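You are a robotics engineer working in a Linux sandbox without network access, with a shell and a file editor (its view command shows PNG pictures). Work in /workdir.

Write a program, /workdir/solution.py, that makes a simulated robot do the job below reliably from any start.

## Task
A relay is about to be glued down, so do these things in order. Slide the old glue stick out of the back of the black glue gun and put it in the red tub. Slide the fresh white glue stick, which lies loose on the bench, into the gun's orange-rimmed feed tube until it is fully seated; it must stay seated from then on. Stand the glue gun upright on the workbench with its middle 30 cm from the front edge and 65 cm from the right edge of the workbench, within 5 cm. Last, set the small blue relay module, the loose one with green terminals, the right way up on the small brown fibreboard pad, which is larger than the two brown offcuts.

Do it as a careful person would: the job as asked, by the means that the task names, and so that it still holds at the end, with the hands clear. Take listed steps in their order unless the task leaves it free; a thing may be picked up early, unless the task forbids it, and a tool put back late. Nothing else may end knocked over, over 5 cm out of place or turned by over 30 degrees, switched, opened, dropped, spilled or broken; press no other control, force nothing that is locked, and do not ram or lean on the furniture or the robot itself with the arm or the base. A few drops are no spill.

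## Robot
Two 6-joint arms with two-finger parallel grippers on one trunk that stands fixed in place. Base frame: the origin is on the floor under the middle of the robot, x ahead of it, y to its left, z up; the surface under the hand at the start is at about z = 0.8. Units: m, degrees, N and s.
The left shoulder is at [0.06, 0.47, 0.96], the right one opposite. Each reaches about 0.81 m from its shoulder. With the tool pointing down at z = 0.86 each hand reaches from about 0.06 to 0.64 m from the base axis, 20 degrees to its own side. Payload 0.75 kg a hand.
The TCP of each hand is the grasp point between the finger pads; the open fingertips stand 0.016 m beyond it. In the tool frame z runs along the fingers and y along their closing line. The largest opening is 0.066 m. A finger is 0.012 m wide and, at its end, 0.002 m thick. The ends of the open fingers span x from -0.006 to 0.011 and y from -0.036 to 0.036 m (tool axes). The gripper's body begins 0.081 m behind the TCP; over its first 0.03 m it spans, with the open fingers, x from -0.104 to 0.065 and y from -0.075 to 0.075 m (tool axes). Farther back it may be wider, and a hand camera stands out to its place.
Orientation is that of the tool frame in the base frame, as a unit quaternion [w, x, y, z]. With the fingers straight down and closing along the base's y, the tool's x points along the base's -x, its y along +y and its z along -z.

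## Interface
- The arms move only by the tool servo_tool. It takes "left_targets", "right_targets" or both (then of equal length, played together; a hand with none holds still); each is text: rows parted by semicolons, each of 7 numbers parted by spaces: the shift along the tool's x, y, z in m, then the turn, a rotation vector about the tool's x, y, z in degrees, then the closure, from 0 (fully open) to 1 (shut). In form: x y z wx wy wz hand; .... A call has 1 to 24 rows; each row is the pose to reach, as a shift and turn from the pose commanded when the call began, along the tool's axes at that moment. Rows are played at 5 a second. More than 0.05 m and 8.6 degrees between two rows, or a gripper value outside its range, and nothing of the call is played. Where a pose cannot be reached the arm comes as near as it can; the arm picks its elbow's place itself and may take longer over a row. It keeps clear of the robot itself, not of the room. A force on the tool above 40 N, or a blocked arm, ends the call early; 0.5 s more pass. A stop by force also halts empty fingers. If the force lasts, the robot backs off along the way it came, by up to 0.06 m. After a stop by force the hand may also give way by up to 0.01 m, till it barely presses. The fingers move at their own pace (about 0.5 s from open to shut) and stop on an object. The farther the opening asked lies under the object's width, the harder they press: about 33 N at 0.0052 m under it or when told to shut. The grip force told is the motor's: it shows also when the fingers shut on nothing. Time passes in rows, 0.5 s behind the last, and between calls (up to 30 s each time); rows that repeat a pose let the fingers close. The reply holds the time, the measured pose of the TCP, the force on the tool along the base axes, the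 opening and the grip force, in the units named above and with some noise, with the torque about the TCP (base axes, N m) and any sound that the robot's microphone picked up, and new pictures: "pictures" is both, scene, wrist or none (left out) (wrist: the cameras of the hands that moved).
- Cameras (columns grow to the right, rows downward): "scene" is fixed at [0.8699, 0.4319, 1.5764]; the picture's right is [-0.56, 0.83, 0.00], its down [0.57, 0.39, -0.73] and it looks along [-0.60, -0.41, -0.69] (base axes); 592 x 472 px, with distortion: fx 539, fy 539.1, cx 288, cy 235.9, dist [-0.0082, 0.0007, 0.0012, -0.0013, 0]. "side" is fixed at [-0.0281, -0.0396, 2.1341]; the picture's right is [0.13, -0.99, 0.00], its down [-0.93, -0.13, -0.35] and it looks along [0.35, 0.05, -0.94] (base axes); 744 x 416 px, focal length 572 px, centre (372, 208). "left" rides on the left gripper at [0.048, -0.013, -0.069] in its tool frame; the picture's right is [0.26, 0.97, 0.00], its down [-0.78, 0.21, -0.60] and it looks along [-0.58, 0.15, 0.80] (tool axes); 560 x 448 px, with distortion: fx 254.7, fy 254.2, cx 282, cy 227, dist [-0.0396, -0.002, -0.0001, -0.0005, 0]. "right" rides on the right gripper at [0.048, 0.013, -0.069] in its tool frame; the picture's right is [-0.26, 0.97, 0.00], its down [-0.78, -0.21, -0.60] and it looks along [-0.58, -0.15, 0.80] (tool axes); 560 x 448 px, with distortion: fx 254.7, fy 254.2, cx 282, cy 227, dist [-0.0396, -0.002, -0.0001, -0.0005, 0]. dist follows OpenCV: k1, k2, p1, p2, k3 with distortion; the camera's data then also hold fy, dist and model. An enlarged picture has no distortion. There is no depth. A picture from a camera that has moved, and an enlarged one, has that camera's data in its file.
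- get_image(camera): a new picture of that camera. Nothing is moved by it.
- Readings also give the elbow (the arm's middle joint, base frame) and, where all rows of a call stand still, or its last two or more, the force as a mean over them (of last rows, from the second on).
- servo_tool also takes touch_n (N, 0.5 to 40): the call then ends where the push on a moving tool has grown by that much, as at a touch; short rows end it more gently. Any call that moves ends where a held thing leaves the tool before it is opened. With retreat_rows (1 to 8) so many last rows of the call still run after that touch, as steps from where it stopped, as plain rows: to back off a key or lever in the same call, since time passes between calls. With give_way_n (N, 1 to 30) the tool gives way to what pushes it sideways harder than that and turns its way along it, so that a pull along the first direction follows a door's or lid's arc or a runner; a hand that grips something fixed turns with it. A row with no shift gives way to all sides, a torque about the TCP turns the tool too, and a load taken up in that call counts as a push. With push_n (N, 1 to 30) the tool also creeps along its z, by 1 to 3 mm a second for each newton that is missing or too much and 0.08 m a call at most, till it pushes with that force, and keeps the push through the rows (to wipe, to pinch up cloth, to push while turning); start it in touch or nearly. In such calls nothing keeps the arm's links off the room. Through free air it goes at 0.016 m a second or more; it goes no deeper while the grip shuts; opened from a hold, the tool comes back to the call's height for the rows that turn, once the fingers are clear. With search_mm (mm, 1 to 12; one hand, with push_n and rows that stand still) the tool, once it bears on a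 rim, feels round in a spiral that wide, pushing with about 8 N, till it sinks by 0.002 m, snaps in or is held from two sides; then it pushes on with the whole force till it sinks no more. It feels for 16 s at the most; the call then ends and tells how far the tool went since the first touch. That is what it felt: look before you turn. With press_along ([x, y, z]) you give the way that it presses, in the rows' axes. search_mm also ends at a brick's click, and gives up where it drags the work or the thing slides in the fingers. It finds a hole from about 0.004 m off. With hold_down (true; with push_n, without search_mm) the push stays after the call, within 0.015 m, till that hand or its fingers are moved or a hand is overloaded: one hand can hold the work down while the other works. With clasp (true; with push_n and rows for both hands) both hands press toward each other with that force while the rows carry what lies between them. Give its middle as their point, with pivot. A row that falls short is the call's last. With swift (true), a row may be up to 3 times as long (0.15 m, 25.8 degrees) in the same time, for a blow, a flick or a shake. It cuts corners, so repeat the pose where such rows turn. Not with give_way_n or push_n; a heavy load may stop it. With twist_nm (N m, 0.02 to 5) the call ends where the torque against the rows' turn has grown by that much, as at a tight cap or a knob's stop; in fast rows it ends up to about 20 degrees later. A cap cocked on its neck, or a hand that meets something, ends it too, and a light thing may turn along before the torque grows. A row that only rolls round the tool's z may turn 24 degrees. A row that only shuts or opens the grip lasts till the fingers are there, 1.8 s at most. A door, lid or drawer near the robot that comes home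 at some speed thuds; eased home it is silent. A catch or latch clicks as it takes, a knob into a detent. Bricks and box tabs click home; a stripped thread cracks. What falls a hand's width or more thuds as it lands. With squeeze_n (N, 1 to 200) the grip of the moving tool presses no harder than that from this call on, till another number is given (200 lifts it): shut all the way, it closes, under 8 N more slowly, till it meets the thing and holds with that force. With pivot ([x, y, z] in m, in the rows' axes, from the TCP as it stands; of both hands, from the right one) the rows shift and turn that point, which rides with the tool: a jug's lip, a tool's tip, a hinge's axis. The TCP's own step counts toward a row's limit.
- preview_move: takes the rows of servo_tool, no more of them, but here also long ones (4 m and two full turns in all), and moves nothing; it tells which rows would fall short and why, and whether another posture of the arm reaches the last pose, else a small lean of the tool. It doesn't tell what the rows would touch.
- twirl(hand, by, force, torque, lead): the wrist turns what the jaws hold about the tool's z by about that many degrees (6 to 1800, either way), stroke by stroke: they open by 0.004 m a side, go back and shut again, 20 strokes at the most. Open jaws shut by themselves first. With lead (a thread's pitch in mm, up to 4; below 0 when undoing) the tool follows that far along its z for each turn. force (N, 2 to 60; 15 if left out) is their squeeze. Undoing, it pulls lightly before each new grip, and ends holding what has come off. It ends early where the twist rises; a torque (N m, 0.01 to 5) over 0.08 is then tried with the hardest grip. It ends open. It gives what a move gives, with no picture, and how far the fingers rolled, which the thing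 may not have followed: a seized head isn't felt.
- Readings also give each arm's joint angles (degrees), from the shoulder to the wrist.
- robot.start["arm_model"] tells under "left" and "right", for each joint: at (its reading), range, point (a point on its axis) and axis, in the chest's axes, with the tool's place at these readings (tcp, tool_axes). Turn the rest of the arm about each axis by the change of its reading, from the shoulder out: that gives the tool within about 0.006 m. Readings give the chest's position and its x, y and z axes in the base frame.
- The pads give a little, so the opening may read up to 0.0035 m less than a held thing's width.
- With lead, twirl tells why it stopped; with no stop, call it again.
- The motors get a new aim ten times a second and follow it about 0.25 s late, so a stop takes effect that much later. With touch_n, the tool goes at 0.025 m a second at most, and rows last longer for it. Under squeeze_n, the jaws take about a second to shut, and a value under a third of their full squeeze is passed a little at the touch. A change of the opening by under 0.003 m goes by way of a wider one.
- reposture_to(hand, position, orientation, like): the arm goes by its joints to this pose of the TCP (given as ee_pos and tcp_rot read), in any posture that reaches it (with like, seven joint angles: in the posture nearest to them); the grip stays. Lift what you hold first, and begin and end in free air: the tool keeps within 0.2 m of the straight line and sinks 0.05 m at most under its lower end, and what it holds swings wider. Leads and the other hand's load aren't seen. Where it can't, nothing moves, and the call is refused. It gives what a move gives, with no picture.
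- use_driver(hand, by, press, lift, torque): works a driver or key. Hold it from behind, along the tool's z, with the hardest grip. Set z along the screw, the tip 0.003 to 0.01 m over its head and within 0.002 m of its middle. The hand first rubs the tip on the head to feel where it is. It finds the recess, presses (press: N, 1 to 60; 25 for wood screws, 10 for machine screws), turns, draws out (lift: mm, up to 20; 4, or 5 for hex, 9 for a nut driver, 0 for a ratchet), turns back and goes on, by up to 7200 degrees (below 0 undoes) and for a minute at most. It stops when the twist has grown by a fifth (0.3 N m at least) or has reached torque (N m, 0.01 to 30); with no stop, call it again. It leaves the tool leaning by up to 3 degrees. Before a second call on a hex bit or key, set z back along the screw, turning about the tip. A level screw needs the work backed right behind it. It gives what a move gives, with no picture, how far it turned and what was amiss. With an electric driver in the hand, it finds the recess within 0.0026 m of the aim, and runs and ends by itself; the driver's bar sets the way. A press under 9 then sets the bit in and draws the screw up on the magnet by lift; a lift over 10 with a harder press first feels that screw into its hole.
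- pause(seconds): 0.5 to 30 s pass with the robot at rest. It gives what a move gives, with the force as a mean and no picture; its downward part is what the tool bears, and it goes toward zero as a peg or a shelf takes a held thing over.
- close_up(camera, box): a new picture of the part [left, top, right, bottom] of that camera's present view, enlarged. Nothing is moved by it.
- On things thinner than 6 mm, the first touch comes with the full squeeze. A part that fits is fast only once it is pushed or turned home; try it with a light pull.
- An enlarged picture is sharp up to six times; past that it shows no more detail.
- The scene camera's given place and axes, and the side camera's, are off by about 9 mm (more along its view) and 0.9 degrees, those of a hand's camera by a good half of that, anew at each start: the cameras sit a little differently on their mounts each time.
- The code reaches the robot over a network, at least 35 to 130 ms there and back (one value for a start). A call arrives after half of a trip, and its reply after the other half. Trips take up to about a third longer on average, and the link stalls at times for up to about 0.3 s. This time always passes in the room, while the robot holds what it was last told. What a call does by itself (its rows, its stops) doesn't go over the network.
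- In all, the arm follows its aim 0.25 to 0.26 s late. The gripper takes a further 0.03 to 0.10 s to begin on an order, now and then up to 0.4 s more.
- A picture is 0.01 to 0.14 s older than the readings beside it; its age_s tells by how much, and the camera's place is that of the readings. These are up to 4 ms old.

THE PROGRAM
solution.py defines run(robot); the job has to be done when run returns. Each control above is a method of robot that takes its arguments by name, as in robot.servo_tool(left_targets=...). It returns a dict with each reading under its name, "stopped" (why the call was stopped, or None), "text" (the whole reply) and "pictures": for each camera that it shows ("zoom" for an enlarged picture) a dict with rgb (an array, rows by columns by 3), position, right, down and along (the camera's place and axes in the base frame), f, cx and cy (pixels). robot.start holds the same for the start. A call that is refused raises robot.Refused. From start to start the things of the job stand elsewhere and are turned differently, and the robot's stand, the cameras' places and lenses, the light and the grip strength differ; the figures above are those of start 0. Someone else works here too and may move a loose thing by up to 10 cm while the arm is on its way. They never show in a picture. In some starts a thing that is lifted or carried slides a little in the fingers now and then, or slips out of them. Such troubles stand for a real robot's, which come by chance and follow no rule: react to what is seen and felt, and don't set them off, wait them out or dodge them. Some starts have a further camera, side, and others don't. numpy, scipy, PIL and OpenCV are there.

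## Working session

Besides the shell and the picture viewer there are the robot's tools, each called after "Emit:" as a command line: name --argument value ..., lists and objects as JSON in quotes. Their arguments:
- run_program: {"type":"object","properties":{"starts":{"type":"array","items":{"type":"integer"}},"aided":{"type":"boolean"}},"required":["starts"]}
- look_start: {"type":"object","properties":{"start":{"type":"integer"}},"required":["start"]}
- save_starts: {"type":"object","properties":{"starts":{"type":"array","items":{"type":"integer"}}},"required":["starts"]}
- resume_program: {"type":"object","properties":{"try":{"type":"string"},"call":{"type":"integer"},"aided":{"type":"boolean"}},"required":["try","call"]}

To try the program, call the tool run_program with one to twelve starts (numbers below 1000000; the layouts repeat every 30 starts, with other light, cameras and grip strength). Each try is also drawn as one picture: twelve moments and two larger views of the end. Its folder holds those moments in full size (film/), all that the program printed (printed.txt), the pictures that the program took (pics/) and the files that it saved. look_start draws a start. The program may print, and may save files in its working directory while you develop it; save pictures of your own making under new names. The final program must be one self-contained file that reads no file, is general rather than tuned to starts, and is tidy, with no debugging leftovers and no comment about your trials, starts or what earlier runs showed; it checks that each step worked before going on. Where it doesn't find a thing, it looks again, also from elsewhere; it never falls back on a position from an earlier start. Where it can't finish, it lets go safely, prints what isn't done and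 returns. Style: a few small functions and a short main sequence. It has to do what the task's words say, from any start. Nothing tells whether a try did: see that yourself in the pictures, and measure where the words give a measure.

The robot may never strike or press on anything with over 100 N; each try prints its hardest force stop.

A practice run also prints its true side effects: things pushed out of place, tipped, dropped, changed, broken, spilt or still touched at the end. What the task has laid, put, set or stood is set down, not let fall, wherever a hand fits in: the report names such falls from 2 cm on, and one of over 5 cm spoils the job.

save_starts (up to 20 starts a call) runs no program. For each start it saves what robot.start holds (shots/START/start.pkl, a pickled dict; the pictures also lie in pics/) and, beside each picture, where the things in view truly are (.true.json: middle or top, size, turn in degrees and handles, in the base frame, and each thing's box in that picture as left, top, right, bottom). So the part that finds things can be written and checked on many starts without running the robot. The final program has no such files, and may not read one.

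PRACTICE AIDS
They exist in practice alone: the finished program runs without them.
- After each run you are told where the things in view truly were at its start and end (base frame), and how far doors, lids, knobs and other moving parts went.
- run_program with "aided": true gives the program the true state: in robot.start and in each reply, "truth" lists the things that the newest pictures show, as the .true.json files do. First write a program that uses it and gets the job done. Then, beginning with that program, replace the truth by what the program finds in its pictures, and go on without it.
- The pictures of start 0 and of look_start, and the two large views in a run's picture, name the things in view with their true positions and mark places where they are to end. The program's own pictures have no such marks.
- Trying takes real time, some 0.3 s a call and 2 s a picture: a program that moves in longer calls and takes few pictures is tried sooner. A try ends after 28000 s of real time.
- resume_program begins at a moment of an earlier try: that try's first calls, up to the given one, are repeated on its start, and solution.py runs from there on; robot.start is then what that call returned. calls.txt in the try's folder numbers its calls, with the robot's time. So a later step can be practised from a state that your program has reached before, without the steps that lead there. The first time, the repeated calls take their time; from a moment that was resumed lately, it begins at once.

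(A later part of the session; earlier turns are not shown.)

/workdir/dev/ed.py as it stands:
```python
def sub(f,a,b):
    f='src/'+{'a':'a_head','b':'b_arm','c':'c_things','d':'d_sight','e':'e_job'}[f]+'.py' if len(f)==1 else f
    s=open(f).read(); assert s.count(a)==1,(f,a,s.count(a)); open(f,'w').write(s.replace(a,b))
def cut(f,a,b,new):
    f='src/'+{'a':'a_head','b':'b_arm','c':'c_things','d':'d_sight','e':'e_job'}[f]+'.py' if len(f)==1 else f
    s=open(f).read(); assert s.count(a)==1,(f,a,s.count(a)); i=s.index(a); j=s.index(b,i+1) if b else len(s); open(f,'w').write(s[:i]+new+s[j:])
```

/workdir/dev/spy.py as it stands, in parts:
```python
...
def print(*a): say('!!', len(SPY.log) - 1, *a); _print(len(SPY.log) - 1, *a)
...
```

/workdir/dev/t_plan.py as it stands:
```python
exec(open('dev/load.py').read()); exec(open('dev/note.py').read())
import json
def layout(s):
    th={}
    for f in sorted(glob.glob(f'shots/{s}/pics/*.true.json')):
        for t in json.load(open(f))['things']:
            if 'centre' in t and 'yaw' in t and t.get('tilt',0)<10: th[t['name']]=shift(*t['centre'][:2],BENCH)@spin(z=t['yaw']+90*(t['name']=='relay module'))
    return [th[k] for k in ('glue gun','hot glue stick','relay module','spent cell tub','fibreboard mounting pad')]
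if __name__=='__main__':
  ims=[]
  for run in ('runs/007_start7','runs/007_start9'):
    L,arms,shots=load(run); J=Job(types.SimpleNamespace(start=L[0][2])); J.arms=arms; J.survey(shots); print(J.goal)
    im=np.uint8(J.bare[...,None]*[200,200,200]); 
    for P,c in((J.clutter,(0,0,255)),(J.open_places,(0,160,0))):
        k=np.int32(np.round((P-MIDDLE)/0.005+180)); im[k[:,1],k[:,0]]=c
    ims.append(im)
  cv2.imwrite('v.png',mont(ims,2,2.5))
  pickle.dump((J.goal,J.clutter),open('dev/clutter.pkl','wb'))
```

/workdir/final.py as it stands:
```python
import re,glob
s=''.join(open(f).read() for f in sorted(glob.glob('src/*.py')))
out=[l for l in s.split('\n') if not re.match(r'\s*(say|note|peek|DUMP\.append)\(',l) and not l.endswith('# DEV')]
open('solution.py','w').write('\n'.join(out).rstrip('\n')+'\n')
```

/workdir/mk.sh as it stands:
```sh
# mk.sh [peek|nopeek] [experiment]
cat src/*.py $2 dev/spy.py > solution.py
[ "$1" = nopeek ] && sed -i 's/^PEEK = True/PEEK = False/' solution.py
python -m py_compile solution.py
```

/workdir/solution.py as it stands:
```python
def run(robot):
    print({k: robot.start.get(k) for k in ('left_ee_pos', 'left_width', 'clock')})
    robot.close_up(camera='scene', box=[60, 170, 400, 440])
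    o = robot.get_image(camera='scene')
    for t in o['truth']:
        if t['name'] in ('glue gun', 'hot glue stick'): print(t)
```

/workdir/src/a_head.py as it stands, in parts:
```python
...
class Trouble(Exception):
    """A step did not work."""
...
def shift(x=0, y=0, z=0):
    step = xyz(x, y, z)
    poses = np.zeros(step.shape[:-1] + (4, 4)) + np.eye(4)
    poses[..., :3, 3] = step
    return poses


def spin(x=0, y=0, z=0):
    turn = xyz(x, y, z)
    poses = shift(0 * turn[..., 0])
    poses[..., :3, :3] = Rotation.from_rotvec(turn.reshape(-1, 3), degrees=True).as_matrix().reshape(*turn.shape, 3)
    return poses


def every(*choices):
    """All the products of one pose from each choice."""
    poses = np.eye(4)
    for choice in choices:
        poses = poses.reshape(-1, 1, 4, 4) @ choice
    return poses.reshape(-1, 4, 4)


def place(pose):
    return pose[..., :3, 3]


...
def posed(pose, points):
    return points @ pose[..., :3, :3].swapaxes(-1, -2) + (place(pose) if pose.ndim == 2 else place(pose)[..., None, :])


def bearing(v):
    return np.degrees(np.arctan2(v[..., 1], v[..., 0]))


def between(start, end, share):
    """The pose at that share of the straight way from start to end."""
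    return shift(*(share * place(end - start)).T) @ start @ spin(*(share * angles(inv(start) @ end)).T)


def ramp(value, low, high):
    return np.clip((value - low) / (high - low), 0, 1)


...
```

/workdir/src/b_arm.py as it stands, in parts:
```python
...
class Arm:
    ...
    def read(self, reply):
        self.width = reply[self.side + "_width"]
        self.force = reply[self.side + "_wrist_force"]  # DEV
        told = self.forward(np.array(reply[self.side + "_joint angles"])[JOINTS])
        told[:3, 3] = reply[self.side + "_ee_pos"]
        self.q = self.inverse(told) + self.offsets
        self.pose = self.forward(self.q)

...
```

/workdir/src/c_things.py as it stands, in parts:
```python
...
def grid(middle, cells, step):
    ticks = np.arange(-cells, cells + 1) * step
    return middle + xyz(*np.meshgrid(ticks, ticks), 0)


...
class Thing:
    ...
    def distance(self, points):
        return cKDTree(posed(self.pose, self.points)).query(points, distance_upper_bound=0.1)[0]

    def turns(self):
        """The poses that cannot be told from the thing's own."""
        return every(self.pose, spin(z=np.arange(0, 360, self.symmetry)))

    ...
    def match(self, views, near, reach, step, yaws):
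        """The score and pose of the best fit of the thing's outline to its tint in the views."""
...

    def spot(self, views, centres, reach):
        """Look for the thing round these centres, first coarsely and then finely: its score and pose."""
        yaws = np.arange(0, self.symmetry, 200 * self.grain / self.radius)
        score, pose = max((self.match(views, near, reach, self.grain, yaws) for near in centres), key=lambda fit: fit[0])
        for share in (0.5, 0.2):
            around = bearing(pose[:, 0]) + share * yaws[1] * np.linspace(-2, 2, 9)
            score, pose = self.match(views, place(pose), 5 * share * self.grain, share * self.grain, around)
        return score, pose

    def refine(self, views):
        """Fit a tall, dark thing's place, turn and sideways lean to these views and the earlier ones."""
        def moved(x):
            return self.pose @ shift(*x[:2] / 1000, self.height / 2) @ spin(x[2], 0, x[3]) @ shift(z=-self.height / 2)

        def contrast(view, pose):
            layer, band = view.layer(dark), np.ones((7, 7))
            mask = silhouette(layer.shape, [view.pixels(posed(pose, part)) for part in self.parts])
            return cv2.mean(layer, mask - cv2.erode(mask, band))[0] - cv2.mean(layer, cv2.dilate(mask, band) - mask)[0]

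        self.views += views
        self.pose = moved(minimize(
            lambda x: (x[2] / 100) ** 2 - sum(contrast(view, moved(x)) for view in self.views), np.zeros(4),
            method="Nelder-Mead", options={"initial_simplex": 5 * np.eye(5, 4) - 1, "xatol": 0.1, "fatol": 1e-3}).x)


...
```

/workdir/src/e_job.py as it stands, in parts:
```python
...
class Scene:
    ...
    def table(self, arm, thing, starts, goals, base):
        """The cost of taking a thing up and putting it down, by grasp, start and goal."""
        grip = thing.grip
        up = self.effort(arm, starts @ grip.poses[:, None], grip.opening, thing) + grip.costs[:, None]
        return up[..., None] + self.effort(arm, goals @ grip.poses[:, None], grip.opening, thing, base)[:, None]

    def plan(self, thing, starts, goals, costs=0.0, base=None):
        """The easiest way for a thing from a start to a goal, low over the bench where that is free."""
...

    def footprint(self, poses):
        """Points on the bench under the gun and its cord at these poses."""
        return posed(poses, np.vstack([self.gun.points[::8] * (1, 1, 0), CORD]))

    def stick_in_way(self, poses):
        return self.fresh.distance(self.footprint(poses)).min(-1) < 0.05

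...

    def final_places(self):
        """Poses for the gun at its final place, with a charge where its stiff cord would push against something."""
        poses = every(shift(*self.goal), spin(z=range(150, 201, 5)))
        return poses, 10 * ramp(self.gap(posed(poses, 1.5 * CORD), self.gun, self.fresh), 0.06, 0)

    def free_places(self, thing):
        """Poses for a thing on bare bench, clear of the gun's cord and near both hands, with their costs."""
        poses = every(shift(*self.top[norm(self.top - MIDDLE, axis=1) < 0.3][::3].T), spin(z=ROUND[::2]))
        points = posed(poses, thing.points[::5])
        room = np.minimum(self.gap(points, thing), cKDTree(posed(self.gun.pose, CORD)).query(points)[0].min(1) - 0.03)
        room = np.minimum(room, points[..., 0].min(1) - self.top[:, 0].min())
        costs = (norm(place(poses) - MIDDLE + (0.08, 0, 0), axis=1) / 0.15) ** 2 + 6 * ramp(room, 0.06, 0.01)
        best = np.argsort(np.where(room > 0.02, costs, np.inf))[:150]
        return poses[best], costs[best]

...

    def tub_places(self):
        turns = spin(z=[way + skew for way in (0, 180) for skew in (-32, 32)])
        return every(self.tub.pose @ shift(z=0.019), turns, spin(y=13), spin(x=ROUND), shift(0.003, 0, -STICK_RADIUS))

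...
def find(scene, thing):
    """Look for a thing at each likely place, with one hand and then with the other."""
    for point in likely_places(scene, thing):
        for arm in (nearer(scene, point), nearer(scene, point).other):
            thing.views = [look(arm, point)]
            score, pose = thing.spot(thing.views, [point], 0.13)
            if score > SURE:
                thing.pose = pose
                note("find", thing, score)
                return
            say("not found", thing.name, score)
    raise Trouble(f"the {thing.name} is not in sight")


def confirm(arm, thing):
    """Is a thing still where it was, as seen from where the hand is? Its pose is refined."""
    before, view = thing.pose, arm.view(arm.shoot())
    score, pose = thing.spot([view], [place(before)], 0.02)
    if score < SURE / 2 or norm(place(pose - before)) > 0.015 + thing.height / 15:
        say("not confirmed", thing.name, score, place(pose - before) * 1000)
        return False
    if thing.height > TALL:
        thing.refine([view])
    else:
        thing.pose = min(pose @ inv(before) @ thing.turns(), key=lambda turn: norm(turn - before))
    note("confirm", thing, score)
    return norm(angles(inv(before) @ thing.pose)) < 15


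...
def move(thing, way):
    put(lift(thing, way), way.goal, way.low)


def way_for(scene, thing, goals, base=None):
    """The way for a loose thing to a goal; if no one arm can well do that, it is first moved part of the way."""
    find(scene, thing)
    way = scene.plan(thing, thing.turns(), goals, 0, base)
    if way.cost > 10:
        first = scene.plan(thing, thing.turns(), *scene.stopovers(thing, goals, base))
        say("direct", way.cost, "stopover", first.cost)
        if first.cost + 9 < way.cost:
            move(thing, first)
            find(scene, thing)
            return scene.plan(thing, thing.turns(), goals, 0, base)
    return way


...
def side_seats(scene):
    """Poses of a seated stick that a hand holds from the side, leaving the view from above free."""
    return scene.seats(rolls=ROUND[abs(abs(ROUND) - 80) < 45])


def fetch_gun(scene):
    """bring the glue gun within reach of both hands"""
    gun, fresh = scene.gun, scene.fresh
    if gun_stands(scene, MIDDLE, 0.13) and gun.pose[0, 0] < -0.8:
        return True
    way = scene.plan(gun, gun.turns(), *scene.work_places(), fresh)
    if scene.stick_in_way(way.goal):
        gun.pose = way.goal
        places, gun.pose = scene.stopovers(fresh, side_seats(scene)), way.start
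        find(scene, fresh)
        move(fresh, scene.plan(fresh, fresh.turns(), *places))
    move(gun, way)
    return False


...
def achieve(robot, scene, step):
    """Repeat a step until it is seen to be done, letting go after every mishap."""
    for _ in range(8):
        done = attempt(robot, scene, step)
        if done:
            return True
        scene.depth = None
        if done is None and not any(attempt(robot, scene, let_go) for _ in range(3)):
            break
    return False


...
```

View /workdir/v.png

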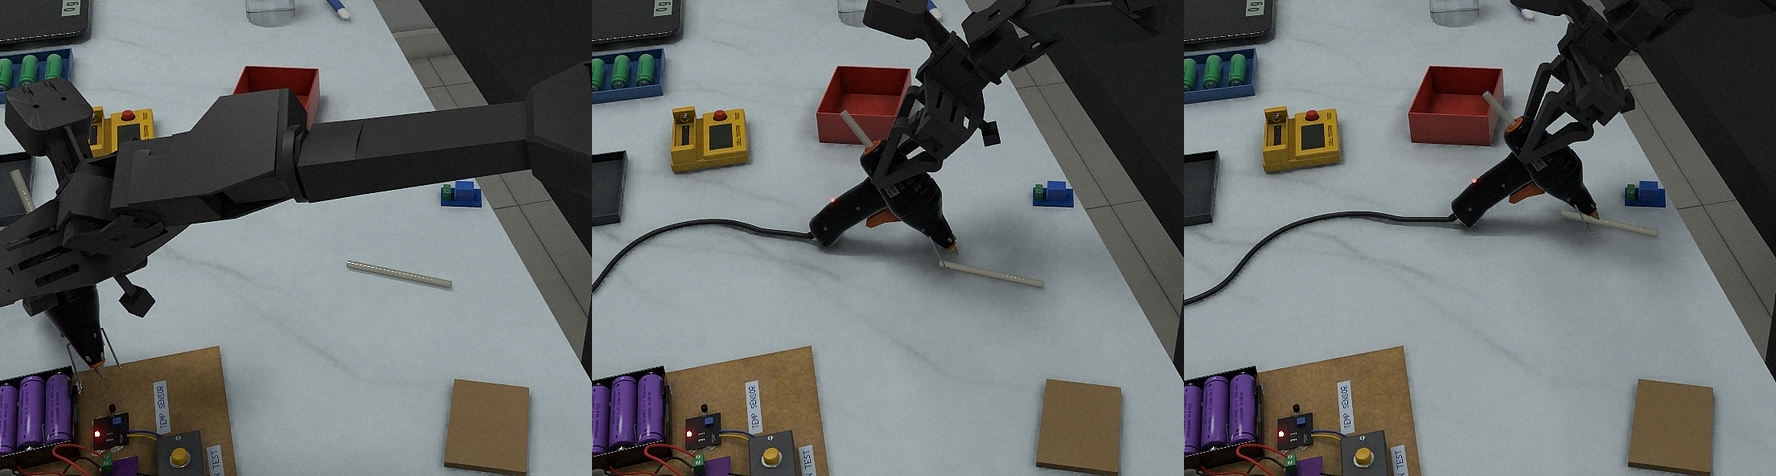

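```bash
cd /workdir; python - <<'E'
exec(open('dev/ed.py').read())
cut('c','    def spot(self, views','    def refine(','''    def spot(self, views, centres, reach, heading=None):
        """Look for the thing round these centres, first coarsely and then finely: its score and pose."""
        def polished(pose):
            for share in (0.5, 0.2):
                around = bearing(pose[:, 0]) + share * pitch * np.linspace(-2, 2, 9)
                score, pose = self.match(views, place(pose), 5 * share * self.grain, share * self.grain, around)
            return score, pose

        pitch = 200 * self.grain / self.radius
        yaws = np.arange(0, self.symmetry, pitch) if heading is None else heading + np.arange(-90, 90, pitch)
        fits = sorted((self.match(views, near, reach, self.grain, yaws) for near in centres), key=lambda fit: -fit[0])
        return max((polished(pose) for _, pose in fits[:3]), key=lambda fit: fit[0])

''')
sub('e','''thing.spot(thing.views, [point], 0.13)''','''thing.spot(thing.views, grid(point, 1, 0.09).reshape(-1, 3), 0.045)''')
sub('e','''thing.spot([view], [place(before)], 0.02)''','''thing.spot([view], [place(before)], 0.02, bearing(before[:, 0]))''')
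cut('e','    def footprint(self','    def final_places(','''    def footprint(self, poses, *leads):
        """Points on the bench under the gun, and under any leads of it, at these poses."""
        return posed(poses, np.vstack([self.gun.points[::7] * (1, 1, 0), *leads]))

    def track(self, poses):
        """Points on the bench that the gun and its cord pass over on their way to these poses."""
        way = [between(self.gun.pose, poses, share) for share in np.linspace(0, 1, 10)]
        return np.concatenate([self.footprint(stage, CORD) for stage in way], -2)

    def work_places(self):
        """Poses for the gun, away from its final place, where both hands can get at it, with their costs."""
        places = self.top[(norm(self.top - MIDDLE, axis=1) < 0.12) & (norm(self.top - self.goal, axis=1) > 0.075)]
        poses = every(shift(*places.T), spin(z=(165, 180)))
        room, track = self.gap(self.footprint(poses, CORD), self.gun, self.fresh), self.track(poses)
        costs = (norm(place(poses) - MIDDLE, axis=1) / 0.06) ** 2 + 5 * ramp(room, 0.04, 0.015)
        costs += self.fresh.within(0.04, track) + 3 * self.relay.within(0.015, track)
        return poses, np.where(room > 0.015, costs, np.inf)

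''')
cut('e','    def free_places(self','    def tub_places(','''    def free_places(self, thing, *tracks):
        """Poses for a thing on bare bench, near both hands and off the gun's ground and any tracks, with their costs."""
        poses = every(shift(*self.top[norm(self.top - MIDDLE, axis=1) < 0.3][::3].T), spin(z=ROUND[::2]))
        points, ground = posed(poses, thing.points[::5]), np.vstack([self.footprint(self.gun.pose, CORD), *tracks])
        room = np.minimum(self.gap(points, thing), cKDTree(ground).query(points)[0].min(1) - 0.02)
        room = np.minimum(room, points[..., 0].min(1) - self.top[:, 0].min())
        costs = (norm(place(poses) - MIDDLE + (0.08, 0, 0), axis=1) / 0.15) ** 2 + 6 * ramp(room, 0.06, 0.01)
        best = np.argsort(np.where(room > 0.02, costs, np.inf))[:150]
        return poses[best], costs[best]

    def stopovers(self, thing, goals, base, *tracks):
        """Free places for a thing, with their costs and those of going on from there to a goal."""
        places, costs = self.free_places(thing, *tracks)
        return places, costs + np.min([self.table(arm, thing, places, goals, base) for arm in self.arms], (0, 1, 3))

''')
sub('c','''    def turns(self):''','''    def within(self, reach, points):
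        return self.distance(points).min(-1) < reach

    def turns(self):''')
sub('e','''def way_for(scene, thing, goals, base=None):
    """The way for a loose thing to a goal; if no one arm can well do that, it is first moved part of the way."""
    find(scene, thing)
''','''def uncover(scene, thing):
    """Find a loose thing. If lifting it could tip the gun, stand the gun elsewhere and begin anew."""
    gun = scene.gun
    find(scene, thing)
    if thing.within(0.02, scene.footprint(gun.pose)):
        poses, costs = scene.work_places()
        move(gun, scene.plan(gun, gun.turns(), poses, costs + 20 * thing.within(0.05, scene.footprint(poses, CORD)), thing))
        raise Trouble(f"the {thing.name} lay at the glue gun's feet")


def way_for(scene, thing, goals, base=None):
    """The way for a loose thing to a goal; if no one arm can well do that, it is first moved part of the way."""
    uncover(scene, thing)
''')
sub('e','''    if scene.stick_in_way(way.goal):
        gun.pose = way.goal
        places, gun.pose = scene.stopovers(fresh, side_seats(scene)), way.start
        find(scene, fresh)
''','''    track = scene.track(way.goal)
    if fresh.within(0.04, track):
        uncover(scene, fresh)
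        gun.pose = way.goal
        places, gun.pose = scene.stopovers(fresh, side_seats(scene), None, track), way.start
''')
sub('e','    for _ in range(8):\n        done','    for _ in range(10):\n        done')
E
cat dev/t_mock.py
```

```text
__name__='x'; exec(open('dev/t_plan.py').read())
g0,c0,o0=pickle.load(open('dev/cl.pkl','rb'))
LOG=[];DUMP=[];OUT=[]
def say(*a):
    if a[0]=='watch cost': OUT.append(f'W{a[1]:.0f}/{a[3]:.1f}')
    if a[0]=='closed': OUT.append(f'{a[1][:3].upper()}{a[2][0]}{a[3]:.0f}{"_" if a[4] else "^"}')
    if a[0]=='direct': OUT.append(f'(d{a[1]:.0f},s{a[3]:.0f})')
def note(*a): pass
peek=note
def play(s,orders):
    s.force=0
    orders=np.array(orders); P=s.forward(np.vstack([s.order,orders])); st=inv(P[:-1])@P[1:]
    if norm(place(st),axis=1).max()>0.05 or norm(angles(st),axis=1).max()>8.6: OUT.append(f'ROW!{norm(place(st),axis=1).max():.3f},{norm(angles(st),axis=1).max():.1f}')
    if (orders<s.limits[0]).any() or (orders>s.limits[1]).any() or orders[:,4].min()<8 or orders[:,2].min()<25: OUT.append(f'LIM!{sys._getframe(2).f_code.co_name}{orders.min(0).round()}{orders.max(0).round()}')
    s.order=orders[-1]; q=orders.copy()
    for _ in range(4): q=orders-SAG*s.levers(q)
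    s.q=q[-1]; s.pose=s.forward(s.q); s.width=s.load.grip.width if s.load else (1-s.closure)*FULL_OPENING
    B=s.body(q); d=cKDTree(s.other.body(s.other.q)).query(B)[0].min()
    if d<0.05: OUT.append(f'ARM!{d:.3f}')
    if sys._getframe(1).f_code.co_name=='travel':
        g=S.gap(B,s.load,None).min()
        if g<0.015 or B[...,2].min()<BENCH+0.015: OUT.append(f'GAP!{sys._getframe(2).f_code.co_name}{g:.3f},{B[...,2].min():.3f}')
Arm.play=play; Arm.anchor=lambda s:None; Arm.shoot=lambda s:None; Arm.zoom=lambda *a:None
Arm.view=lambda s,p:types.SimpleNamespace(sample=lambda *a:np.ones(2))
_sc=[0,0,0]; Thing.spot=lambda s,*a:(_sc.pop() if _sc else 1,s.pose); Thing.match=lambda s,*a:(1,s.pose); sighted=lambda v,a,*r:a
_sd=inspect_gun; Thing.refine=lambda *a:None
def inspect_gun(scene):
    if scene.depth is None: _sd(scene); scene.depth=DEPTHS.pop(0)
start=pickle.load(open('shots/0/start.pkl','rb'))
for s in map(int,sys.argv[1:]):
    S=Scene(types.SimpleNamespace(start=start)); OUT.clear(); t=time.time(); DEPTHS=[SEAT_DEPTH,0,SEAT_DEPTH,SEAT_DEPTH,SEAT_DEPTH]
    for th,p in zip((S.gun,S.fresh,S.relay,S.tub,S.pad),layout(s)): th.pose=p
    S.goal=place(S.gun.pose)-(0.109,0.131,0); S.add_clutter((c0+S.goal-g0)[c0[:,2]<0.801])
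    S.top=sheet(shift(*S.goal-(0.3,0.65,0)), np.arange(0.02, 0.6, 0.01), np.arange(0.02, 1.2, 0.01))[::2,::2].reshape(-1,3)
    try:
        park(*S.arms)
        for step in (fetch_gun, discard_old, feed_fresh, stand_gun, set_relay, stand_gun):
            for _ in range(6):
                if step(S): break
                S.depth=None
            if step is fetch_gun: OUT.append(f'{place(S.gun.pose)[:2]}{bearing(S.gun.pose[:,0])%360:.0f}')
        let_go(S)
    except Trouble as e: OUT.append('TROUBLE '+str(e))
    print(s,*OUT,f'{time.time()-t:.0f}s',flush=True)
```

```bash
cd /workdir; (python dev/t_mock.py $(seq 0 2 28) > /tmp/a0 2>&1 & python dev/t_mock.py $(seq 1 2 29) > /tmp/a1 2>&1; wait); cat /tmp/a0 /tmp/a1 | sed 's/W[0-9]*\/-\?[0-9.]* //g'
```

```text
0 FREl4_ GLUl2_ [0.41 0.03]165 OLDr11^ FREl8^ GLUl1_ RELl1_ 5s
2 GLUl4_ [0.39 0.03]165 OLDr11^ FREl8^ GLUr2_ RELl6_ 4s
4 FREl5_ GLUl4_ [0.41 0.02]165 OLDr11^ FREl8^ GLUr2_ RELl0_ 6s
6 FREl7_ GLUl5_ [0.42 0.03]165 OLDr11^ FREl8^ GLUl3_ (dinf,s2) RELr2_ RELl1_ 6s
8 FREr6_ GLUl8_ [ 0.39 -0.05]165 OLDr11^ FREr8^ GLUr0_ RELl1_ 6s
10 FREr4_ GLUl8_ [0.46 0.04]165 OLDr11^ FREr9^ GLUr5_ RELl0_ 5s
12 GLUl3_ [0.45 0.04]165 OLDr11^ FREl9^ GLUr4_ RELl0_ 4s
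14 FREl4_ GLUl5_ [0.42 0.03]165 OLDr11^ FREl8^ GLUl3_ RELl0_ 6s
16 FREl5_ GLUl3_ [0.43 0.01]165 OLDr11^ FREl8^ GLUl1_ RELl0_ 5s
18 GLUl8_ [0.5  0.06]165 OLDr12^ FREr10^ TROUBLE the fresh stick does not find the feed tube 5s
20 FREr7_ GLUl4_ [0.41 0.02]165 OLDr11^ FREr8^ GLUr2_ RELl0_ 5s
22 GLUl2_ [0.41 0.02]165 OLDr11^ FREr8^ GLUr2_ RELl4_ 4s
24 GLUl2_ [0.43 0.07]165 OLDr11^ FREr10^ TROUBLE the fresh stick does not find the feed tube 4s
26 FREl5_ GLUl4_ [0.43 0.02]165 OLDr11^ FREl8^ GLUr2_ RELl1_ 5s
28 FREl4_ GLUl2_ [0.43 0.03]165 OLDr11^ FREl8^ GLUl1_ RELl0_ 6s
1 FREl4_ GLUl7_ [0.42 0.02]165 OLDr11^ FREl8^ GLUr3_ RELl6_ 5s
3 FREr8_ GLUl4_ [0.41 0.02]165 OLDr11^ FREr8^ GLUr2_ RELl1_ 5s
5 FREl6_ GLUl3_ [0.41 0.01]165 OLDr11^ FREl8^ GLUl1_ RELl0_ 6s
7 FREr4_ GLUl5_ [0.39 0.03]165 OLDr11^ FREr8^ GLUr2_ RELl0_ 5s
9 FREl6_ GLUl7_ [0.42 0.02]165 OLDr11^ FREl8^ GLUr3_ RELl1_ 6s
11 GLUl6_ [ 0.47 -0.01]165 OLDr11^ FREr9^ GLUr2_ RELl1_ 4s
13 GLUl3_ [0.43 0.02]165 OLDr11^ FREl9^ GLUr2_ RELl4_ 4s
15 GLUl3_ [0.45 0.02]165 OLDr11^ FREr9^ GLUr3_ RELl0_ 4s
17 FREl4_ GLUl5_ [0.39 0.03]165 OLDr11^ FREl8^ GLUr2_ (dinf,s2) RELr2_ RELl0_ 6s
19 GLUl3_ [0.45 0.06]165 OLDr11^ FREl8^ GLUl5_ RELl2_ 4s
21 FREr11_ GLUl8_ [0.46 0.04]165 OLDr11^ FREr9^ TROUBLE the fresh stick does not find the feed tube 7s
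23 GLUl4_ [0.46 0.05]165 OLDr11^ FREl8^ GLUl3_ RELl0_ 4s
25 GLUl4_ [0.47 0.06]165 OLDr11^ FREr10^ TROUBLE the fresh stick does not find the feed tube 4s
27 GLUl8_ [0.51 0.01]165 OLDr11^ FREr9^ GLUr5_ RELr1_ 4s
29 GLUl2_ [0.41 0.02]165 OLDr11^ FREr8^ GLUr2_ RELl0_ 4s
```

```bash
cd /workdir; mv src src_new; cp -r old4 src; python dev/t_mock.py 8 10 11 18 19 21 23 24 25 27 2>&1 | sed 's/W[0-9]*\/-\?[0-9.]* //g'; rm -r src; mv src_new src; cat dev/x_drop.py
```

```text
8 FREr5_ GLUl8_ [0.49 0.01]165 OLDr11^ FREr9^ GLUr4_ RELl1_ 5s
10 FREr4_ GLUl8_ [0.46 0.04]165 OLDr11^ FREr9^ TROUBLE the fresh stick does not find the feed tube 6s
11 GLUl6_ [ 0.47 -0.01]165 OLDr11^ FREr9^ GLUr2_ RELl1_ 4s
18 GLUl9_ [0.36 0.08]180 OLDr11^ FREr9^ TROUBLE the fresh stick does not find the feed tube 5s
19 GLUl3_ [0.45 0.06]165 OLDr11^ FREl8^ GLUl5_ RELl2_ 4s
21 FREr11_ GLUl8_ [0.46 0.04]165 OLDr11^ FREr9^ GLUr5_ RELl0_ 5s
23 GLUl5_ [0.46 0.07]165 OLDr11^ FREl8^ GLUl3_ RELl0_ 4s
24 GLUl2_ [0.41 0.07]180 OLDr11^ (d12,s6) FREr12^ TROUBLE the fresh stick does not find the feed tube 6s
25 GLUl4_ [0.47 0.06]165 OLDr11^ FREr10^ TROUBLE the fresh stick does not find the feed tube 4s
27 GLUl8_ [0.51 0.01]165 OLDr11^ FREr9^ GLUr5_ RELr1_ 3s

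import sys
_play = Arm.play; DONE = set()
def play(self, orders):
    name = self.load.name if self.load else None
    if name not in (None, 'glue gun', *DONE) and sys._getframe(1).f_code.co_name == ('glide' if name == 'relay' else 'travel') and len(orders) > (12 if name == 'relay' else 5):
        DONE.add(name); half = len(orders) // 2
        _play(self, orders[:half]); load, self.load = self.load, None
        say('DROP', name, place(self.pose) * 1000)
        self.fingers(0.03); self.fingers(0); self.load = load
        orders = orders[half:]
    _play(self, orders)
Arm.play = play
```

```bash
cd /workdir; sh mk.sh nopeek
```

```text
(no output)
```

Emit:
resume_program --try "028_start45014" --call 105 --aided true

```text
start 45014: the program ran to its end; ended at 796 s after 348 calls; force stops 0; side effects: none; picture: runs/035_start45014/film.png
truly, at the start (base frame, m): hot glue stick middle [0.671, 0.146, 0.904], turned 113.0 degrees; spent cell tub middle [0.45, -0.174, 0.82], turned 71.0 degrees; hot glue stick middle [0.38, 0.045, 0.804], turned 174.0 degrees; glue gun feed tube top [0.658, 0.175, 0.866], turned -96.0 degrees; glue gun middle [0.669, 0.151, 0.86], turned 113.0 degrees; workbench middle [0.72, 0.26, 0.4], turned -90.0 degrees; relay module middle [0.286, 0.028, 0.808], turned 72.0 degrees; fibreboard mounting pad middle [0.358, 0.312, 0.803], turned -113.0 degrees; fan test button middle [0.588, 0.298, 0.825], slid to -0.0 (shut 0.0, open 0.002); test button middle [0.616, -0.189, 0.823], slid to -0.0 (shut 0.0, open 0.002); cap middle [0.415, -0.45, 0.929], turned -90.0 degrees; cell tester middle [0.63, -0.16, 0.815], turned -90.0 degrees; speed dial middle [0.588, 0.355, 0.829], turned to 0.0 degrees (shut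 0.0, open 240.0)
truly, at the end (base frame, m): hot glue stick middle [0.457, -0.173, 0.806], turned 104.0 degrees; spent cell tub middle [0.45, -0.174, 0.82], turned 71.0 degrees; hot glue stick middle [0.565, 0.016, 0.903], turned -4.0 degrees; glue gun feed tube top [0.534, 0.018, 0.864], turned -33.0 degrees; glue gun middle [0.56, 0.016, 0.858], turned 176.0 degrees; workbench middle [0.72, 0.26, 0.4], turned -90.0 degrees; relay module middle [0.359, 0.312, 0.814], turned -158.0 degrees; fibreboard mounting pad middle [0.359, 0.312, 0.803], turned -113.0 degrees; cap middle [0.415, -0.45, 0.929], turned -90.0 degrees; bottle of rinse water middle [0.415, -0.45, 0.868], turned -90.0 degrees; flux cleaning toothbrush middle [0.325, -0.5, 0.808], turned -82.0 degrees; lab beaker middle [0.43, -0.555, 0.847], turned -90.0 degrees; load switch middle [0.588, 0.45, 0.824], turned to -12.0 degrees (shut -12.0, open 12.0); charge switch middle [0.588, 0.405, 0.824], turned to -12.0 degrees (shut -12.0, open 12.0); speed dial middle [0.588, 0.355, 0.829], turned to 0.0 degrees (shut 0.0, open 240.0)
truly, parts that move: fan test button slides from 0 (shut) to 2 (open) mm: -0 at the start, -0 to -0 on the way, -0 at the end; test button slides from 0 (shut) to 2 (open) mm: -0 at the start, -0 to -0 on the way, -0 at the end; speed dial turns from 0 (shut) to 240 (open) degrees: 0 at the start, 0 to 0 on the way, 0 at the end; back holder bay spring slides from -2 (shut) to 1 (open) mm: -0.1 at the start, -0.1 to -0.1 on the way, -0.1 at the end; glue gun trigger turns from 0 (shut) to 16 (open) degrees: -0 at the start, -0 to -0 on the way, -0 at the end; charge switch turns from -12 (shut) to 12 (open) degrees: -12 at the start, -12 to -12 on the way, -12 at the end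; front holder bay spring slides from -2 (shut) to 1 (open) mm: -0.1 at the start, -0.1 to -0.1 on the way, -0.1 at the end; load switch turns from -12 (shut) to 12 (open) degrees: -12 at the start, -12 to -12 on the way, -12 at the end
136 While trying to slide the fresh stick into the feed tube until it is seated: the fresh stick lay at the glue gun's feet
```

```bash
cd /workdir; grep -v -e gauge -e creep -e 'watch cost' runs/035_start45014/say.txt | cut -c1-170
```

```text
[31] survey glue gun 0.55 at [417.5  44.  800. ] 162.9 lean 0.0 err [0.5 3.  1.1] -1.1 tilt 1
[31] survey tub 0.73 at [ 455. -170.  800.] 71.8 lean 0.0 err [5. 4. 0.] 0.8 tilt 0
[31] survey fresh stick 0.44 at [336.6  67.  800. ] 147.6 lean 0.0 err [ 0.6  3.  -0.5] 1.6 tilt 134
[31] survey relay 0.69 at [287.  30. 800.] 162.7 lean 0.0 err [1.  2.  0.5] 0.7 tilt 0
[31] survey pad 0.70 at [356. 316. 800.] 68.0 lean 0.0 err [-2.  4.  0.] 1.0 tilt 0
[34] find glue gun 0.71 at [416.  44. 800.] 162.2 lean 0.0 err [-1.   3.   1.1] -1.8 tilt 1
[41] refined glue gun 0.00 at [417.   43.6 800. ] 163.1 lean 0.7 err [0.3 3.3 1.1] -0.9 tilt 1
[41] rim glue gun 0.00 at [416.5  43.3 800.4] 163.1 lean 0.7 err [-0.2  3.   1.5] -0.9 tilt 1
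rear [37.5  0.3 -0.6] [ 0.  -0.3  0.2] foot [ 0.   0.1 -0.7]
closed old stick right 11.0 False 0.006 [ 0.5 -0.3 -1.2] [3.2, 3.6, -0.1]
[59] confirm tub 0.82 at [ 455. -170.  800.] 71.8 lean 0.0 err [5. 4. 0.] 0.8 tilt 0
down 0.006 [0.6 1.  0.8]
[79] find glue gun 0.72 at [416.8  44.  800. ] 161.5 lean 0.0 err [-0.2  3.   1.1] -2.5 tilt 1
[86] refined glue gun 0.00 at [417.6  43.6 800. ] 163.8 lean 0.7 err [0.8 3.3 1.1] -0.2 tilt 1
[86] rim glue gun 0.00 at [418.1  43.1 800.3] 163.8 lean 0.7 err [1.3 2.8 1.4] -0.2 tilt 1
rear [ 31.  -23.6  12.8] [  0.   -5.9 -13.9] foot [  1.1 -16.2   9.7]
[91] find tub 0.83 at [ 455.  -168.5  800. ] 71.8 lean 0.0 err [5.  5.5 0. ] 0.8 tilt 0
share tub 0.08767127
[98] find fresh stick 0.47 at [332.2  68.6 800. ] 146.4 lean 0.0 err [-3.8  4.6 -0.5] 0.4 tilt 134
[101] confirm glue gun 0.84 at [417.3  44.1 800.3] 164.0 lean 0.7 err [0.5 3.8 1.4] -0.0 tilt 1
[104] at_hand glue gun 0.74 at [417.3  46.6 800.3] 165.2 lean -0.8 err [0.1 4.7 1.4] 1.2 tilt 1
closed glue gun left 3.0 True 0.0387 [-1.  -1.  -0.6] [2.2, -2.4, 0.9]
down 0.0387 [ 0.1 -2.3  0.4]
!! 136 While trying to slide the fresh stick into the feed tube until it is seated: the fresh stick lay at the glue gun's feet
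[149] find glue gun 0.68 at [461.5 -29.4 800. ] 167.5 lean 0.0 err [0.5 4.6 1.1] 3.5 tilt 1
[156] refined glue gun 0.00 at [464.7 -28.  800. ] 166.0 lean -0.8 err [3.5 5.3 1.1] 2.0 tilt 1
[156] rim glue gun 0.00 at [464.1 -29.1 801.9] 166.0 lean -0.8 err [2.9 4.1 3. ] 2.0 tilt 1
rear [ 38.5  -8.  -39.5] [-1.3 -8.2 -7.6] foot [  0.7  -3.  -45. ]
[161] find fresh stick 0.69 at [337.2  65.6 800. ] 146.8 lean 0.0 err [ 1.2  1.6 -0.5] 0.8 tilt 134
[164] confirm fresh stick 0.70 at [337.4  66.  800. ] -33.4 lean 0.0 err [ 1.4  2.  -0.5] 0.6 tilt 134
[167] at_hand fresh stick 0.68 at [337.4  66.  800. ] -33.4 lean 0.0 err [ 1.4  2.  -0.5] 0.6 tilt 134
closed fresh stick left 8.9 False 0.006 [-0.6  0.1 -1.5] [2.1, -4.3, 0.6]
[184] rim glue gun 0.00 at [463.8 -28.6 801.6] 166.0 lean -0.8 err [2.6 4.6 2.7] 2.0 tilt 1
tip fix [-3.   1.   1.3] [ 0.  -0.6 -0.6]
[210] rim glue gun 0.00 at [464.8 -28.7 801.6] 166.0 lean -0.8 err [3.6 4.6 2.6] 2.0 tilt 1
   entered [6.8 0.4 1.1] aim [0. 0.]
[211] slid glue gun 0.00 at [464.8 -28.7 801.6] 166.0 lean -0.8 err [3.6 3.6 2.6] 1.0 tilt 1
[220] find glue gun 0.72 at [462.1 -26.9 800. ] 168.2 lean 0.0 err [1.1 6.1 1.1] 3.2 tilt 1
[228] refined glue gun 0.00 at [465.2 -25.8 800. ] 166.5 lean -1.4 err [3.9 5.8 1.1] 1.5 tilt 1
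[228] rim glue gun 0.00 at [464.9 -26.9 802. ] 166.5 lean -1.4 err [3.6 4.7 3.1] 1.5 tilt 1
rear [37.   0.4 -0.8] [ 0.  -0.7  0.9] foot [ 0.  -0.2 -1.2]
[231] find glue gun 0.65 at [464.6 -27.3 800. ] 164.2 lean 0.0 err [3.6 5.7 1.1] -0.8 tilt 1
[235] confirm glue gun 0.73 at [463.8 -25.  800.1] 168.6 lean -2.6 err [2.2 5.4 1.1] 3.6 tilt 1
[238] at_hand glue gun 0.77 at [462.7 -25.1 800. ] 168.3 lean -1.8 err [1.2 6.1 1.1] 3.3 tilt 1
closed glue gun left 2.9 True 0.039 [-0.1 -0.7 -0.7] [0.5, -1.0, 0.1]
down 0.0384 [-0.2  0.1  0.8]
[273] find glue gun 0.81 at [560.1  22.3 800. ] 174.8 lean 0.0 err [0.1 6.3 1.1] -1.2 tilt 1
[280] refined glue gun 0.00 at [561.4  22.8 800. ] 176.3 lean -0.1 err [1.3 6.7 1.1] 0.3 tilt 1
[280] rim glue gun 0.00 at [560.2  23.5 801.6] 176.3 lean -0.1 err [0.2 7.4 2.7] 0.3 tilt 1
rear [37.5 -0.4 -1.5] [ 0.   2.5 -1.5] foot [0.  0.5 0.2]
[283] find pad 0.87 at [354.8 315.2 800. ] 68.0 lean 0.0 err [-3.2  3.2  0. ] 1.0 tilt 0
[286] find relay 0.80 at [287.   30.8 800. ] 162.7 lean 0.0 err [1.  2.8 0.5] 0.7 tilt 0
[290] confirm relay 0.84 at [286.3  30.  800. ] -17.2 lean 0.0 err [0.3 2.  0.5] 0.8 tilt 0
[293] at_hand relay 0.77 at [286.3  30.  800. ] -17.2 lean 0.0 err [0.3 2.  0.5] 0.8 tilt 0
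closed relay left 0.1 True 0.0141 [-0.9 -0.2  0.3] [0.5, -2.2, 0.3]
down 0.0138 [ 1.1 -0.3 -0.4]
[324] find pad 0.60 at [356.  314.8 800. ] 68.0 lean 0.0 err [-3.   2.8  0. ] 1.0 tilt 0
[327] find relay 0.81 at [356.6 313.4 800. ] 113.3 lean 0.0 err [-2.4  1.4 -5.5] 1.3 tilt 0
on pad [-1. -1.  0.]
share pad 0.032647487
[333] find glue gun 0.73 at [560.2  20.9 800. ] 174.2 lean 0.0 err [0.2 4.9 1.1] -1.8 tilt 1
[341] refined glue gun 0.00 at [560.2  18.2 800.1] 173.3 lean 2.5 err [0.4 4.8 1.1] -2.7 tilt 1
[341] rim glue gun 0.00 at [559.8  18.7 802.8] 173.3 lean 2.5 err [0.1 5.2 3.9] -2.7 tilt 1
rear [36.5 -0.4 -0.7] [-0.  -1.  -0.4] foot [ 0.  -0.1 -1.4]
```

```bash
cd /workdir; python final.py; cp solution.py final_v3.py; wc -l solution.py; python -c "
for k,l in enumerate([14,16,18,21,24,25,8,10,1,3,5,20]): print(200010+k*7770+l, (200010+k*7770+l)%30, end='; ')"
```

```text
1152 solution.py
200024 14; 207796 16; 215568 18; 223341 21; 231114 24; 238885 25; 246638 8; 254410 10; 262171 1; 269943 3; 277715 5; 285500 20; 
```

Emit:
run_program --starts '[200024,207796,215568,223341,231114,238885,246638,254410,262171,269943,277715,285500]'

```text
start 200024: the program ran to its end; ended at 612 s after 350 calls; force stops 0; side effects: none; picture: runs/036_start200024/film.png
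truly, at the start (base frame, m): hot glue stick middle [0.671, 0.146, 0.904], turned 113.0 degrees; spent cell tub middle [0.45, -0.174, 0.82], turned 71.0 degrees; hot glue stick middle [0.38, 0.045, 0.804], turned 174.0 degrees; glue gun feed tube top [0.658, 0.175, 0.866], turned -96.0 degrees; glue gun middle [0.669, 0.151, 0.86], turned 113.0 degrees; workbench middle [0.72, 0.26, 0.4], turned -90.0 degrees; relay module middle [0.286, 0.028, 0.808], turned 72.0 degrees; fibreboard mounting pad middle [0.358, 0.312, 0.803], turned -113.0 degrees; fan test button middle [0.588, 0.298, 0.825], slid to -0.0 (shut 0.0, open 0.002); speed dial middle [0.588, 0.355, 0.829], turned to 0.0 degrees (shut 0.0, open 240.0); charge switch middle [0.588, 0.405, 0.824], turned to -12.0 degrees (shut -12.0, open 12.0); red motor wire middle [0.658, 0.293, 0.838]; battery board middle [0.64, 0.335, 0.822], turned -90.0 degrees; glue gun trigger middle [0.668, 0.152, 0.839], turned to -0.0 degrees (shut 0.0, open 16.0); load switch middle [0.588, 0.45, 0.824], turned to -12.0 degrees (shut -12.0, open 12.0); black battery wire middle [0.676, 0.297, 0.831]
truly, at the end (base frame, m): hot glue stick middle [0.45, -0.175, 0.806], turned -77.0 degrees; spent cell tub middle [0.451, -0.174, 0.82], turned 71.0 degrees; hot glue stick middle [0.567, 0.017, 0.903], turned 177.0 degrees; glue gun feed tube top [0.536, 0.019, 0.864], turned -32.0 degrees; glue gun middle [0.562, 0.018, 0.858], turned 177.0 degrees; workbench middle [0.72, 0.26, 0.4], turned -90.0 degrees; relay module middle [0.36, 0.309, 0.814], turned 172.0 degrees; fibreboard mounting pad middle [0.359, 0.312, 0.803], turned -113.0 degrees; cap middle [0.415, -0.45, 0.929], turned -90.0 degrees; bottle of rinse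 water middle [0.415, -0.45, 0.868], turned -90.0 degrees; flux cleaning toothbrush middle [0.325, -0.5, 0.808], turned -82.0 degrees; lab beaker middle [0.43, -0.555, 0.847], turned -90.0 degrees; load switch middle [0.588, 0.45, 0.824], turned to -12.0 degrees (shut -12.0, open 12.0); charge switch middle [0.588, 0.405, 0.824], turned to -12.0 degrees (shut -12.0, open 12.0); speed dial middle [0.588, 0.355, 0.829], turned to 0.0 degrees (shut 0.0, open 240.0)
truly, parts that move: fan test button slides from 0 (shut) to 2 (open) mm: -0 at the start, -0 to -0 on the way, -0 at the end; speed dial turns from 0 (shut) to 240 (open) degrees: 0 at the start, 0 to 0 on the way, 0 at the end; charge switch turns from -12 (shut) to 12 (open) degrees: -12 at the start, -12 to -12 on the way, -12 at the end; glue gun trigger turns from 0 (shut) to 16 (open) degrees: -0 at the start, -0 to -0 on the way, -0 at the end; load switch turns from -12 (shut) to 12 (open) degrees: -12 at the start, -12 to -12 on the way, -12 at the end; test button slides from 0 (shut) to 2 (open) mm: -0 at the start, -0 to -0 on the way, -0 at the end; tester bay spring slides from -2 (shut) to 1 (open) mm: -1.6 at the start, -1.6 to -1.6 on the way, -1.6 at the end; front holder bay spring slides from -2 (shut) to 1 (open) mm: -0.1 at the start, -0.1 to -0.1 on the way, -0.1 at the end

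start 207796: the program ran to its end; ended at 619 s after 352 calls; force stops 0; side effects: none; picture: runs/036_start207796/film.png
truly, at the start (base frame, m): hot glue stick middle [0.621, 0.146, 0.904], turned 113.0 degrees; spent cell tub middle [0.402, -0.215, 0.82], turned 121.0 degrees; hot glue stick middle [0.46, 0.02, 0.804], turned -81.0 degrees; glue gun feed tube top [0.608, 0.175, 0.866], turned -96.0 degrees; glue gun middle [0.619, 0.151, 0.86], turned 113.0 degrees; workbench middle [0.67, 0.26, 0.4], turned -90.0 degrees; relay module middle [0.383, 0.102, 0.808], turned -23.0 degrees; fibreboard mounting pad middle [0.421, 0.285, 0.803], turned -97.0 degrees; fan test button middle [0.538, 0.298, 0.825], slid to -0.0 (shut 0.0, open 0.002); speed dial middle [0.538, 0.355, 0.829], turned to 0.0 degrees (shut 0.0, open 240.0); charge switch middle [0.538, 0.405, 0.824], turned to -12.0 degrees (shut -12.0, open 12.0); red motor wire middle [0.608, 0.293, 0.838]; battery board middle [0.59, 0.335, 0.822], turned -90.0 degrees; glue gun trigger middle [0.618, 0.152, 0.839], turned to -0.0 degrees (shut 0.0, open 16.0); load switch middle [0.538, 0.45, 0.824], turned to -12.0 degrees (shut -12.0, open 12.0); black battery wire middle [0.626, 0.297, 0.831]
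truly, at the end (base frame, m): hot glue stick middle [0.402, -0.221, 0.806], turned 91.0 degrees; spent cell tub middle [0.402, -0.22, 0.82], turned 123.0 degrees; hot glue stick middle [0.516, 0.018, 0.903], turned -5.0 degrees; glue gun feed tube top [0.485, 0.021, 0.864], turned -34.0 degrees; glue gun middle [0.511, 0.018, 0.858], turned 175.0 degrees; workbench middle [0.67, 0.26, 0.4], turned -90.0 degrees; relay module middle [0.422, 0.285, 0.814], turned 7.0 degrees; fibreboard mounting pad middle [0.421, 0.285, 0.803], turned -97.0 degrees; cap middle [0.365, -0.45, 0.929], turned -90.0 degrees; bottle of rinse water middle [0.365, -0.45, 0.868], turned -90.0 degrees; lab beaker middle [0.38, -0.555, 0.847], turned -90.0 degrees; flux cleaning toothbrush middle [0.275, -0.5, 0.808], turned -82.0 degrees; load switch middle [0.538, 0.45, 0.824], turned to -12.0 degrees (shut -12.0, open 12.0); charge switch middle [0.538, 0.405, 0.824], turned to -12.0 degrees (shut -12.0, open 12.0); speed dial middle [0.538, 0.355, 0.829], turned to -0.0 degrees (shut 0.0, open 240.0); fan test button middle [0.538, 0.298, 0.825], slid to -0.0 (shut 0.0, open 0.002)
truly, parts that move: fan test button slides from 0 (shut) to 2 (open) mm: -0 at the start, -0 to -0 on the way, -0 at the end; speed dial turns from 0 (shut) to 240 (open) degrees: 0 at the start, 0 to 0 on the way, -0 at the end; charge switch turns from -12 (shut) to 12 (open) degrees: -12 at the start, -12 to -12 on the way, -12 at the end; glue gun trigger turns from 0 (shut) to 16 (open) degrees: -0 at the start, -0 to -0 on the way, -0 at the end; load switch turns from -12 (shut) to 12 (open) degrees: -12 at the start, -12 to -12 on the way, -12 at the end; test button slides from 0 (shut) to 2 (open)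 mm: -0 at the start, -0 to -0 on the way, -0 at the end; tester bay spring slides from -2 (shut) to 1 (open) mm: -1.6 at the start, -1.6 to -1.6 on the way, -1.6 at the end; centre holder bay spring slides from -2 (shut) to 1 (open) mm: -0.1 at the start, -0.1 to -0.1 on the way, -0.1 at the end

start 215568: the program ran to its end; ended at 876 s after 529 calls; force stops 0; side effects: glue gun tipped; picture: runs/036_start215568/film.png
truly, at the start (base frame, m): hot glue stick middle [0.671, 0.096, 0.904], turned 113.0 degrees; spent cell tub middle [0.34, -0.211, 0.82], turned 95.0 degrees; hot glue stick middle [0.44, -0.042, 0.804], turned 76.0 degrees; glue gun feed tube top [0.658, 0.125, 0.866], turned -96.0 degrees; glue gun middle [0.669, 0.101, 0.86], turned 113.0 degrees; workbench middle [0.72, 0.21, 0.4], turned -90.0 degrees; relay module middle [0.374, 0.012, 0.808], turned -74.0 degrees; fibreboard mounting pad middle [0.415, 0.168, 0.803], turned 19.0 degrees; fan test button middle [0.588, 0.248, 0.825], slid to -0.0 (shut 0.0, open 0.002); speed dial middle [0.588, 0.305, 0.829], turned to 0.0 degrees (shut 0.0, open 240.0); glue gun trigger middle [0.668, 0.102, 0.839], turned to -0.0 degrees (shut 0.0, open 16.0); red motor wire middle [0.657, 0.243, 0.838]; charge switch middle [0.588, 0.355, 0.824], turned to -12.0 degrees (shut -12.0, open 12.0); battery board middle [0.64, 0.285, 0.822], turned -90.0 degrees; lithium cell with the torn sleeve middle [0.676, 0.176, 0.814], turned 92.0 degrees; black current sensor link wire middle [0.662, 0.24, 0.81]
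truly, at the end (base frame, m): hot glue stick middle [0.337, -0.213, 0.806], turned -55.0 degrees; spent cell tub middle [0.34, -0.211, 0.82], turned 95.0 degrees; hot glue stick middle [0.563, 0.186, 0.819], turned -163.0 degrees; glue gun feed tube top [0.512, 0.172, 0.822], turned -73.0 degrees; glue gun middle [0.53, 0.152, 0.819], turned 146.0 degrees; workbench middle [0.72, 0.21, 0.4], turned -90.0 degrees; relay module middle [0.392, 0.151, 0.814], turned -151.0 degrees; fibreboard mounting pad middle [0.413, 0.166, 0.803], turned 19.0 degrees; cap middle [0.415, -0.5, 0.929], turned -90.0 degrees; bottle of rinse water middle [0.415, -0.5, 0.868], turned -90.0 degrees; flux cleaning toothbrush middle [0.325, -0.55, 0.808], turned -82.0 degrees; lab beaker middle [0.43, -0.605, 0.847], turned -90.0 degrees; load switch middle [0.588, 0.4, 0.824], turned to -12.0 degrees (shut -12.0, open 12.0); charge switch middle [0.588, 0.355, 0.824], turned to -12.0 degrees (shut -12.0, open 12.0)
truly, parts that move: fan test button slides from 0 (shut) to 2 (open) mm: -0 at the start, -0 to -0 on the way, -0 at the end; speed dial turns from 0 (shut) to 240 (open) degrees: 0 at the start, 0 to 0 on the way, 0 at the end; glue gun trigger turns from 0 (shut) to 16 (open) degrees: -0 at the start, -0 to -0 on the way, -0 at the end; charge switch turns from -12 (shut) to 12 (open) degrees: -12 at the start, -12 to -12 on the way, -12 at the end; test button slides from 0 (shut) to 2 (open) mm: -0 at the start, -0 to -0 on the way, -0 at the end; load switch turns from -12 (shut) to 12 (open) degrees: -12 at the start, -12 to -12 on the way, -12 at the end; tester bay spring slides from -2 (shut) to 1 (open) mm: -1.6 at the start, -1.6 to -1.6 on the way, -1.6 at the end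; centre holder bay spring slides from -2 (shut) to 1 (open) mm: -0.1 at the start, -0.1 to -0.1 on the way, -0.1 at the end
While trying to set the relay the right way up on the pad: the relay is not before the fingers
While trying to stand the glue gun at its place with the fresh stick still seated: the feed tube's rim is not in sight
While trying to stand the glue gun at its place with the fresh stick still seated: the feed tube's rim is not in sight
While trying to stand the glue gun at its place with the fresh stick still seated: the glue gun is no longer where it was
While trying to stand the glue gun at its place with the fresh stick still seated: the glue gun is no longer where it was
While trying to stand the glue gun at its place with the fresh stick still seated: the feed tube's rim is not in sight
While trying to stand the glue gun at its place with the fresh stick still seated: the glue gun is out of reach
While trying to stand the glue gun at its place with the fresh stick still seated: the glue gun is no longer where it was
While trying to stand the glue gun at its place with the fresh stick still seated: the glue gun is no longer where it was
While trying to stand the glue gun at its place with the fresh stick still seated: the glue gun is no longer where it was
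Not done: stand the glue gun at its place with the fresh stick still seated

start 223341: the program ran to its end; ended at 859 s after 509 calls; force stops 0; side effects: none; picture: runs/036_start223341/film.png
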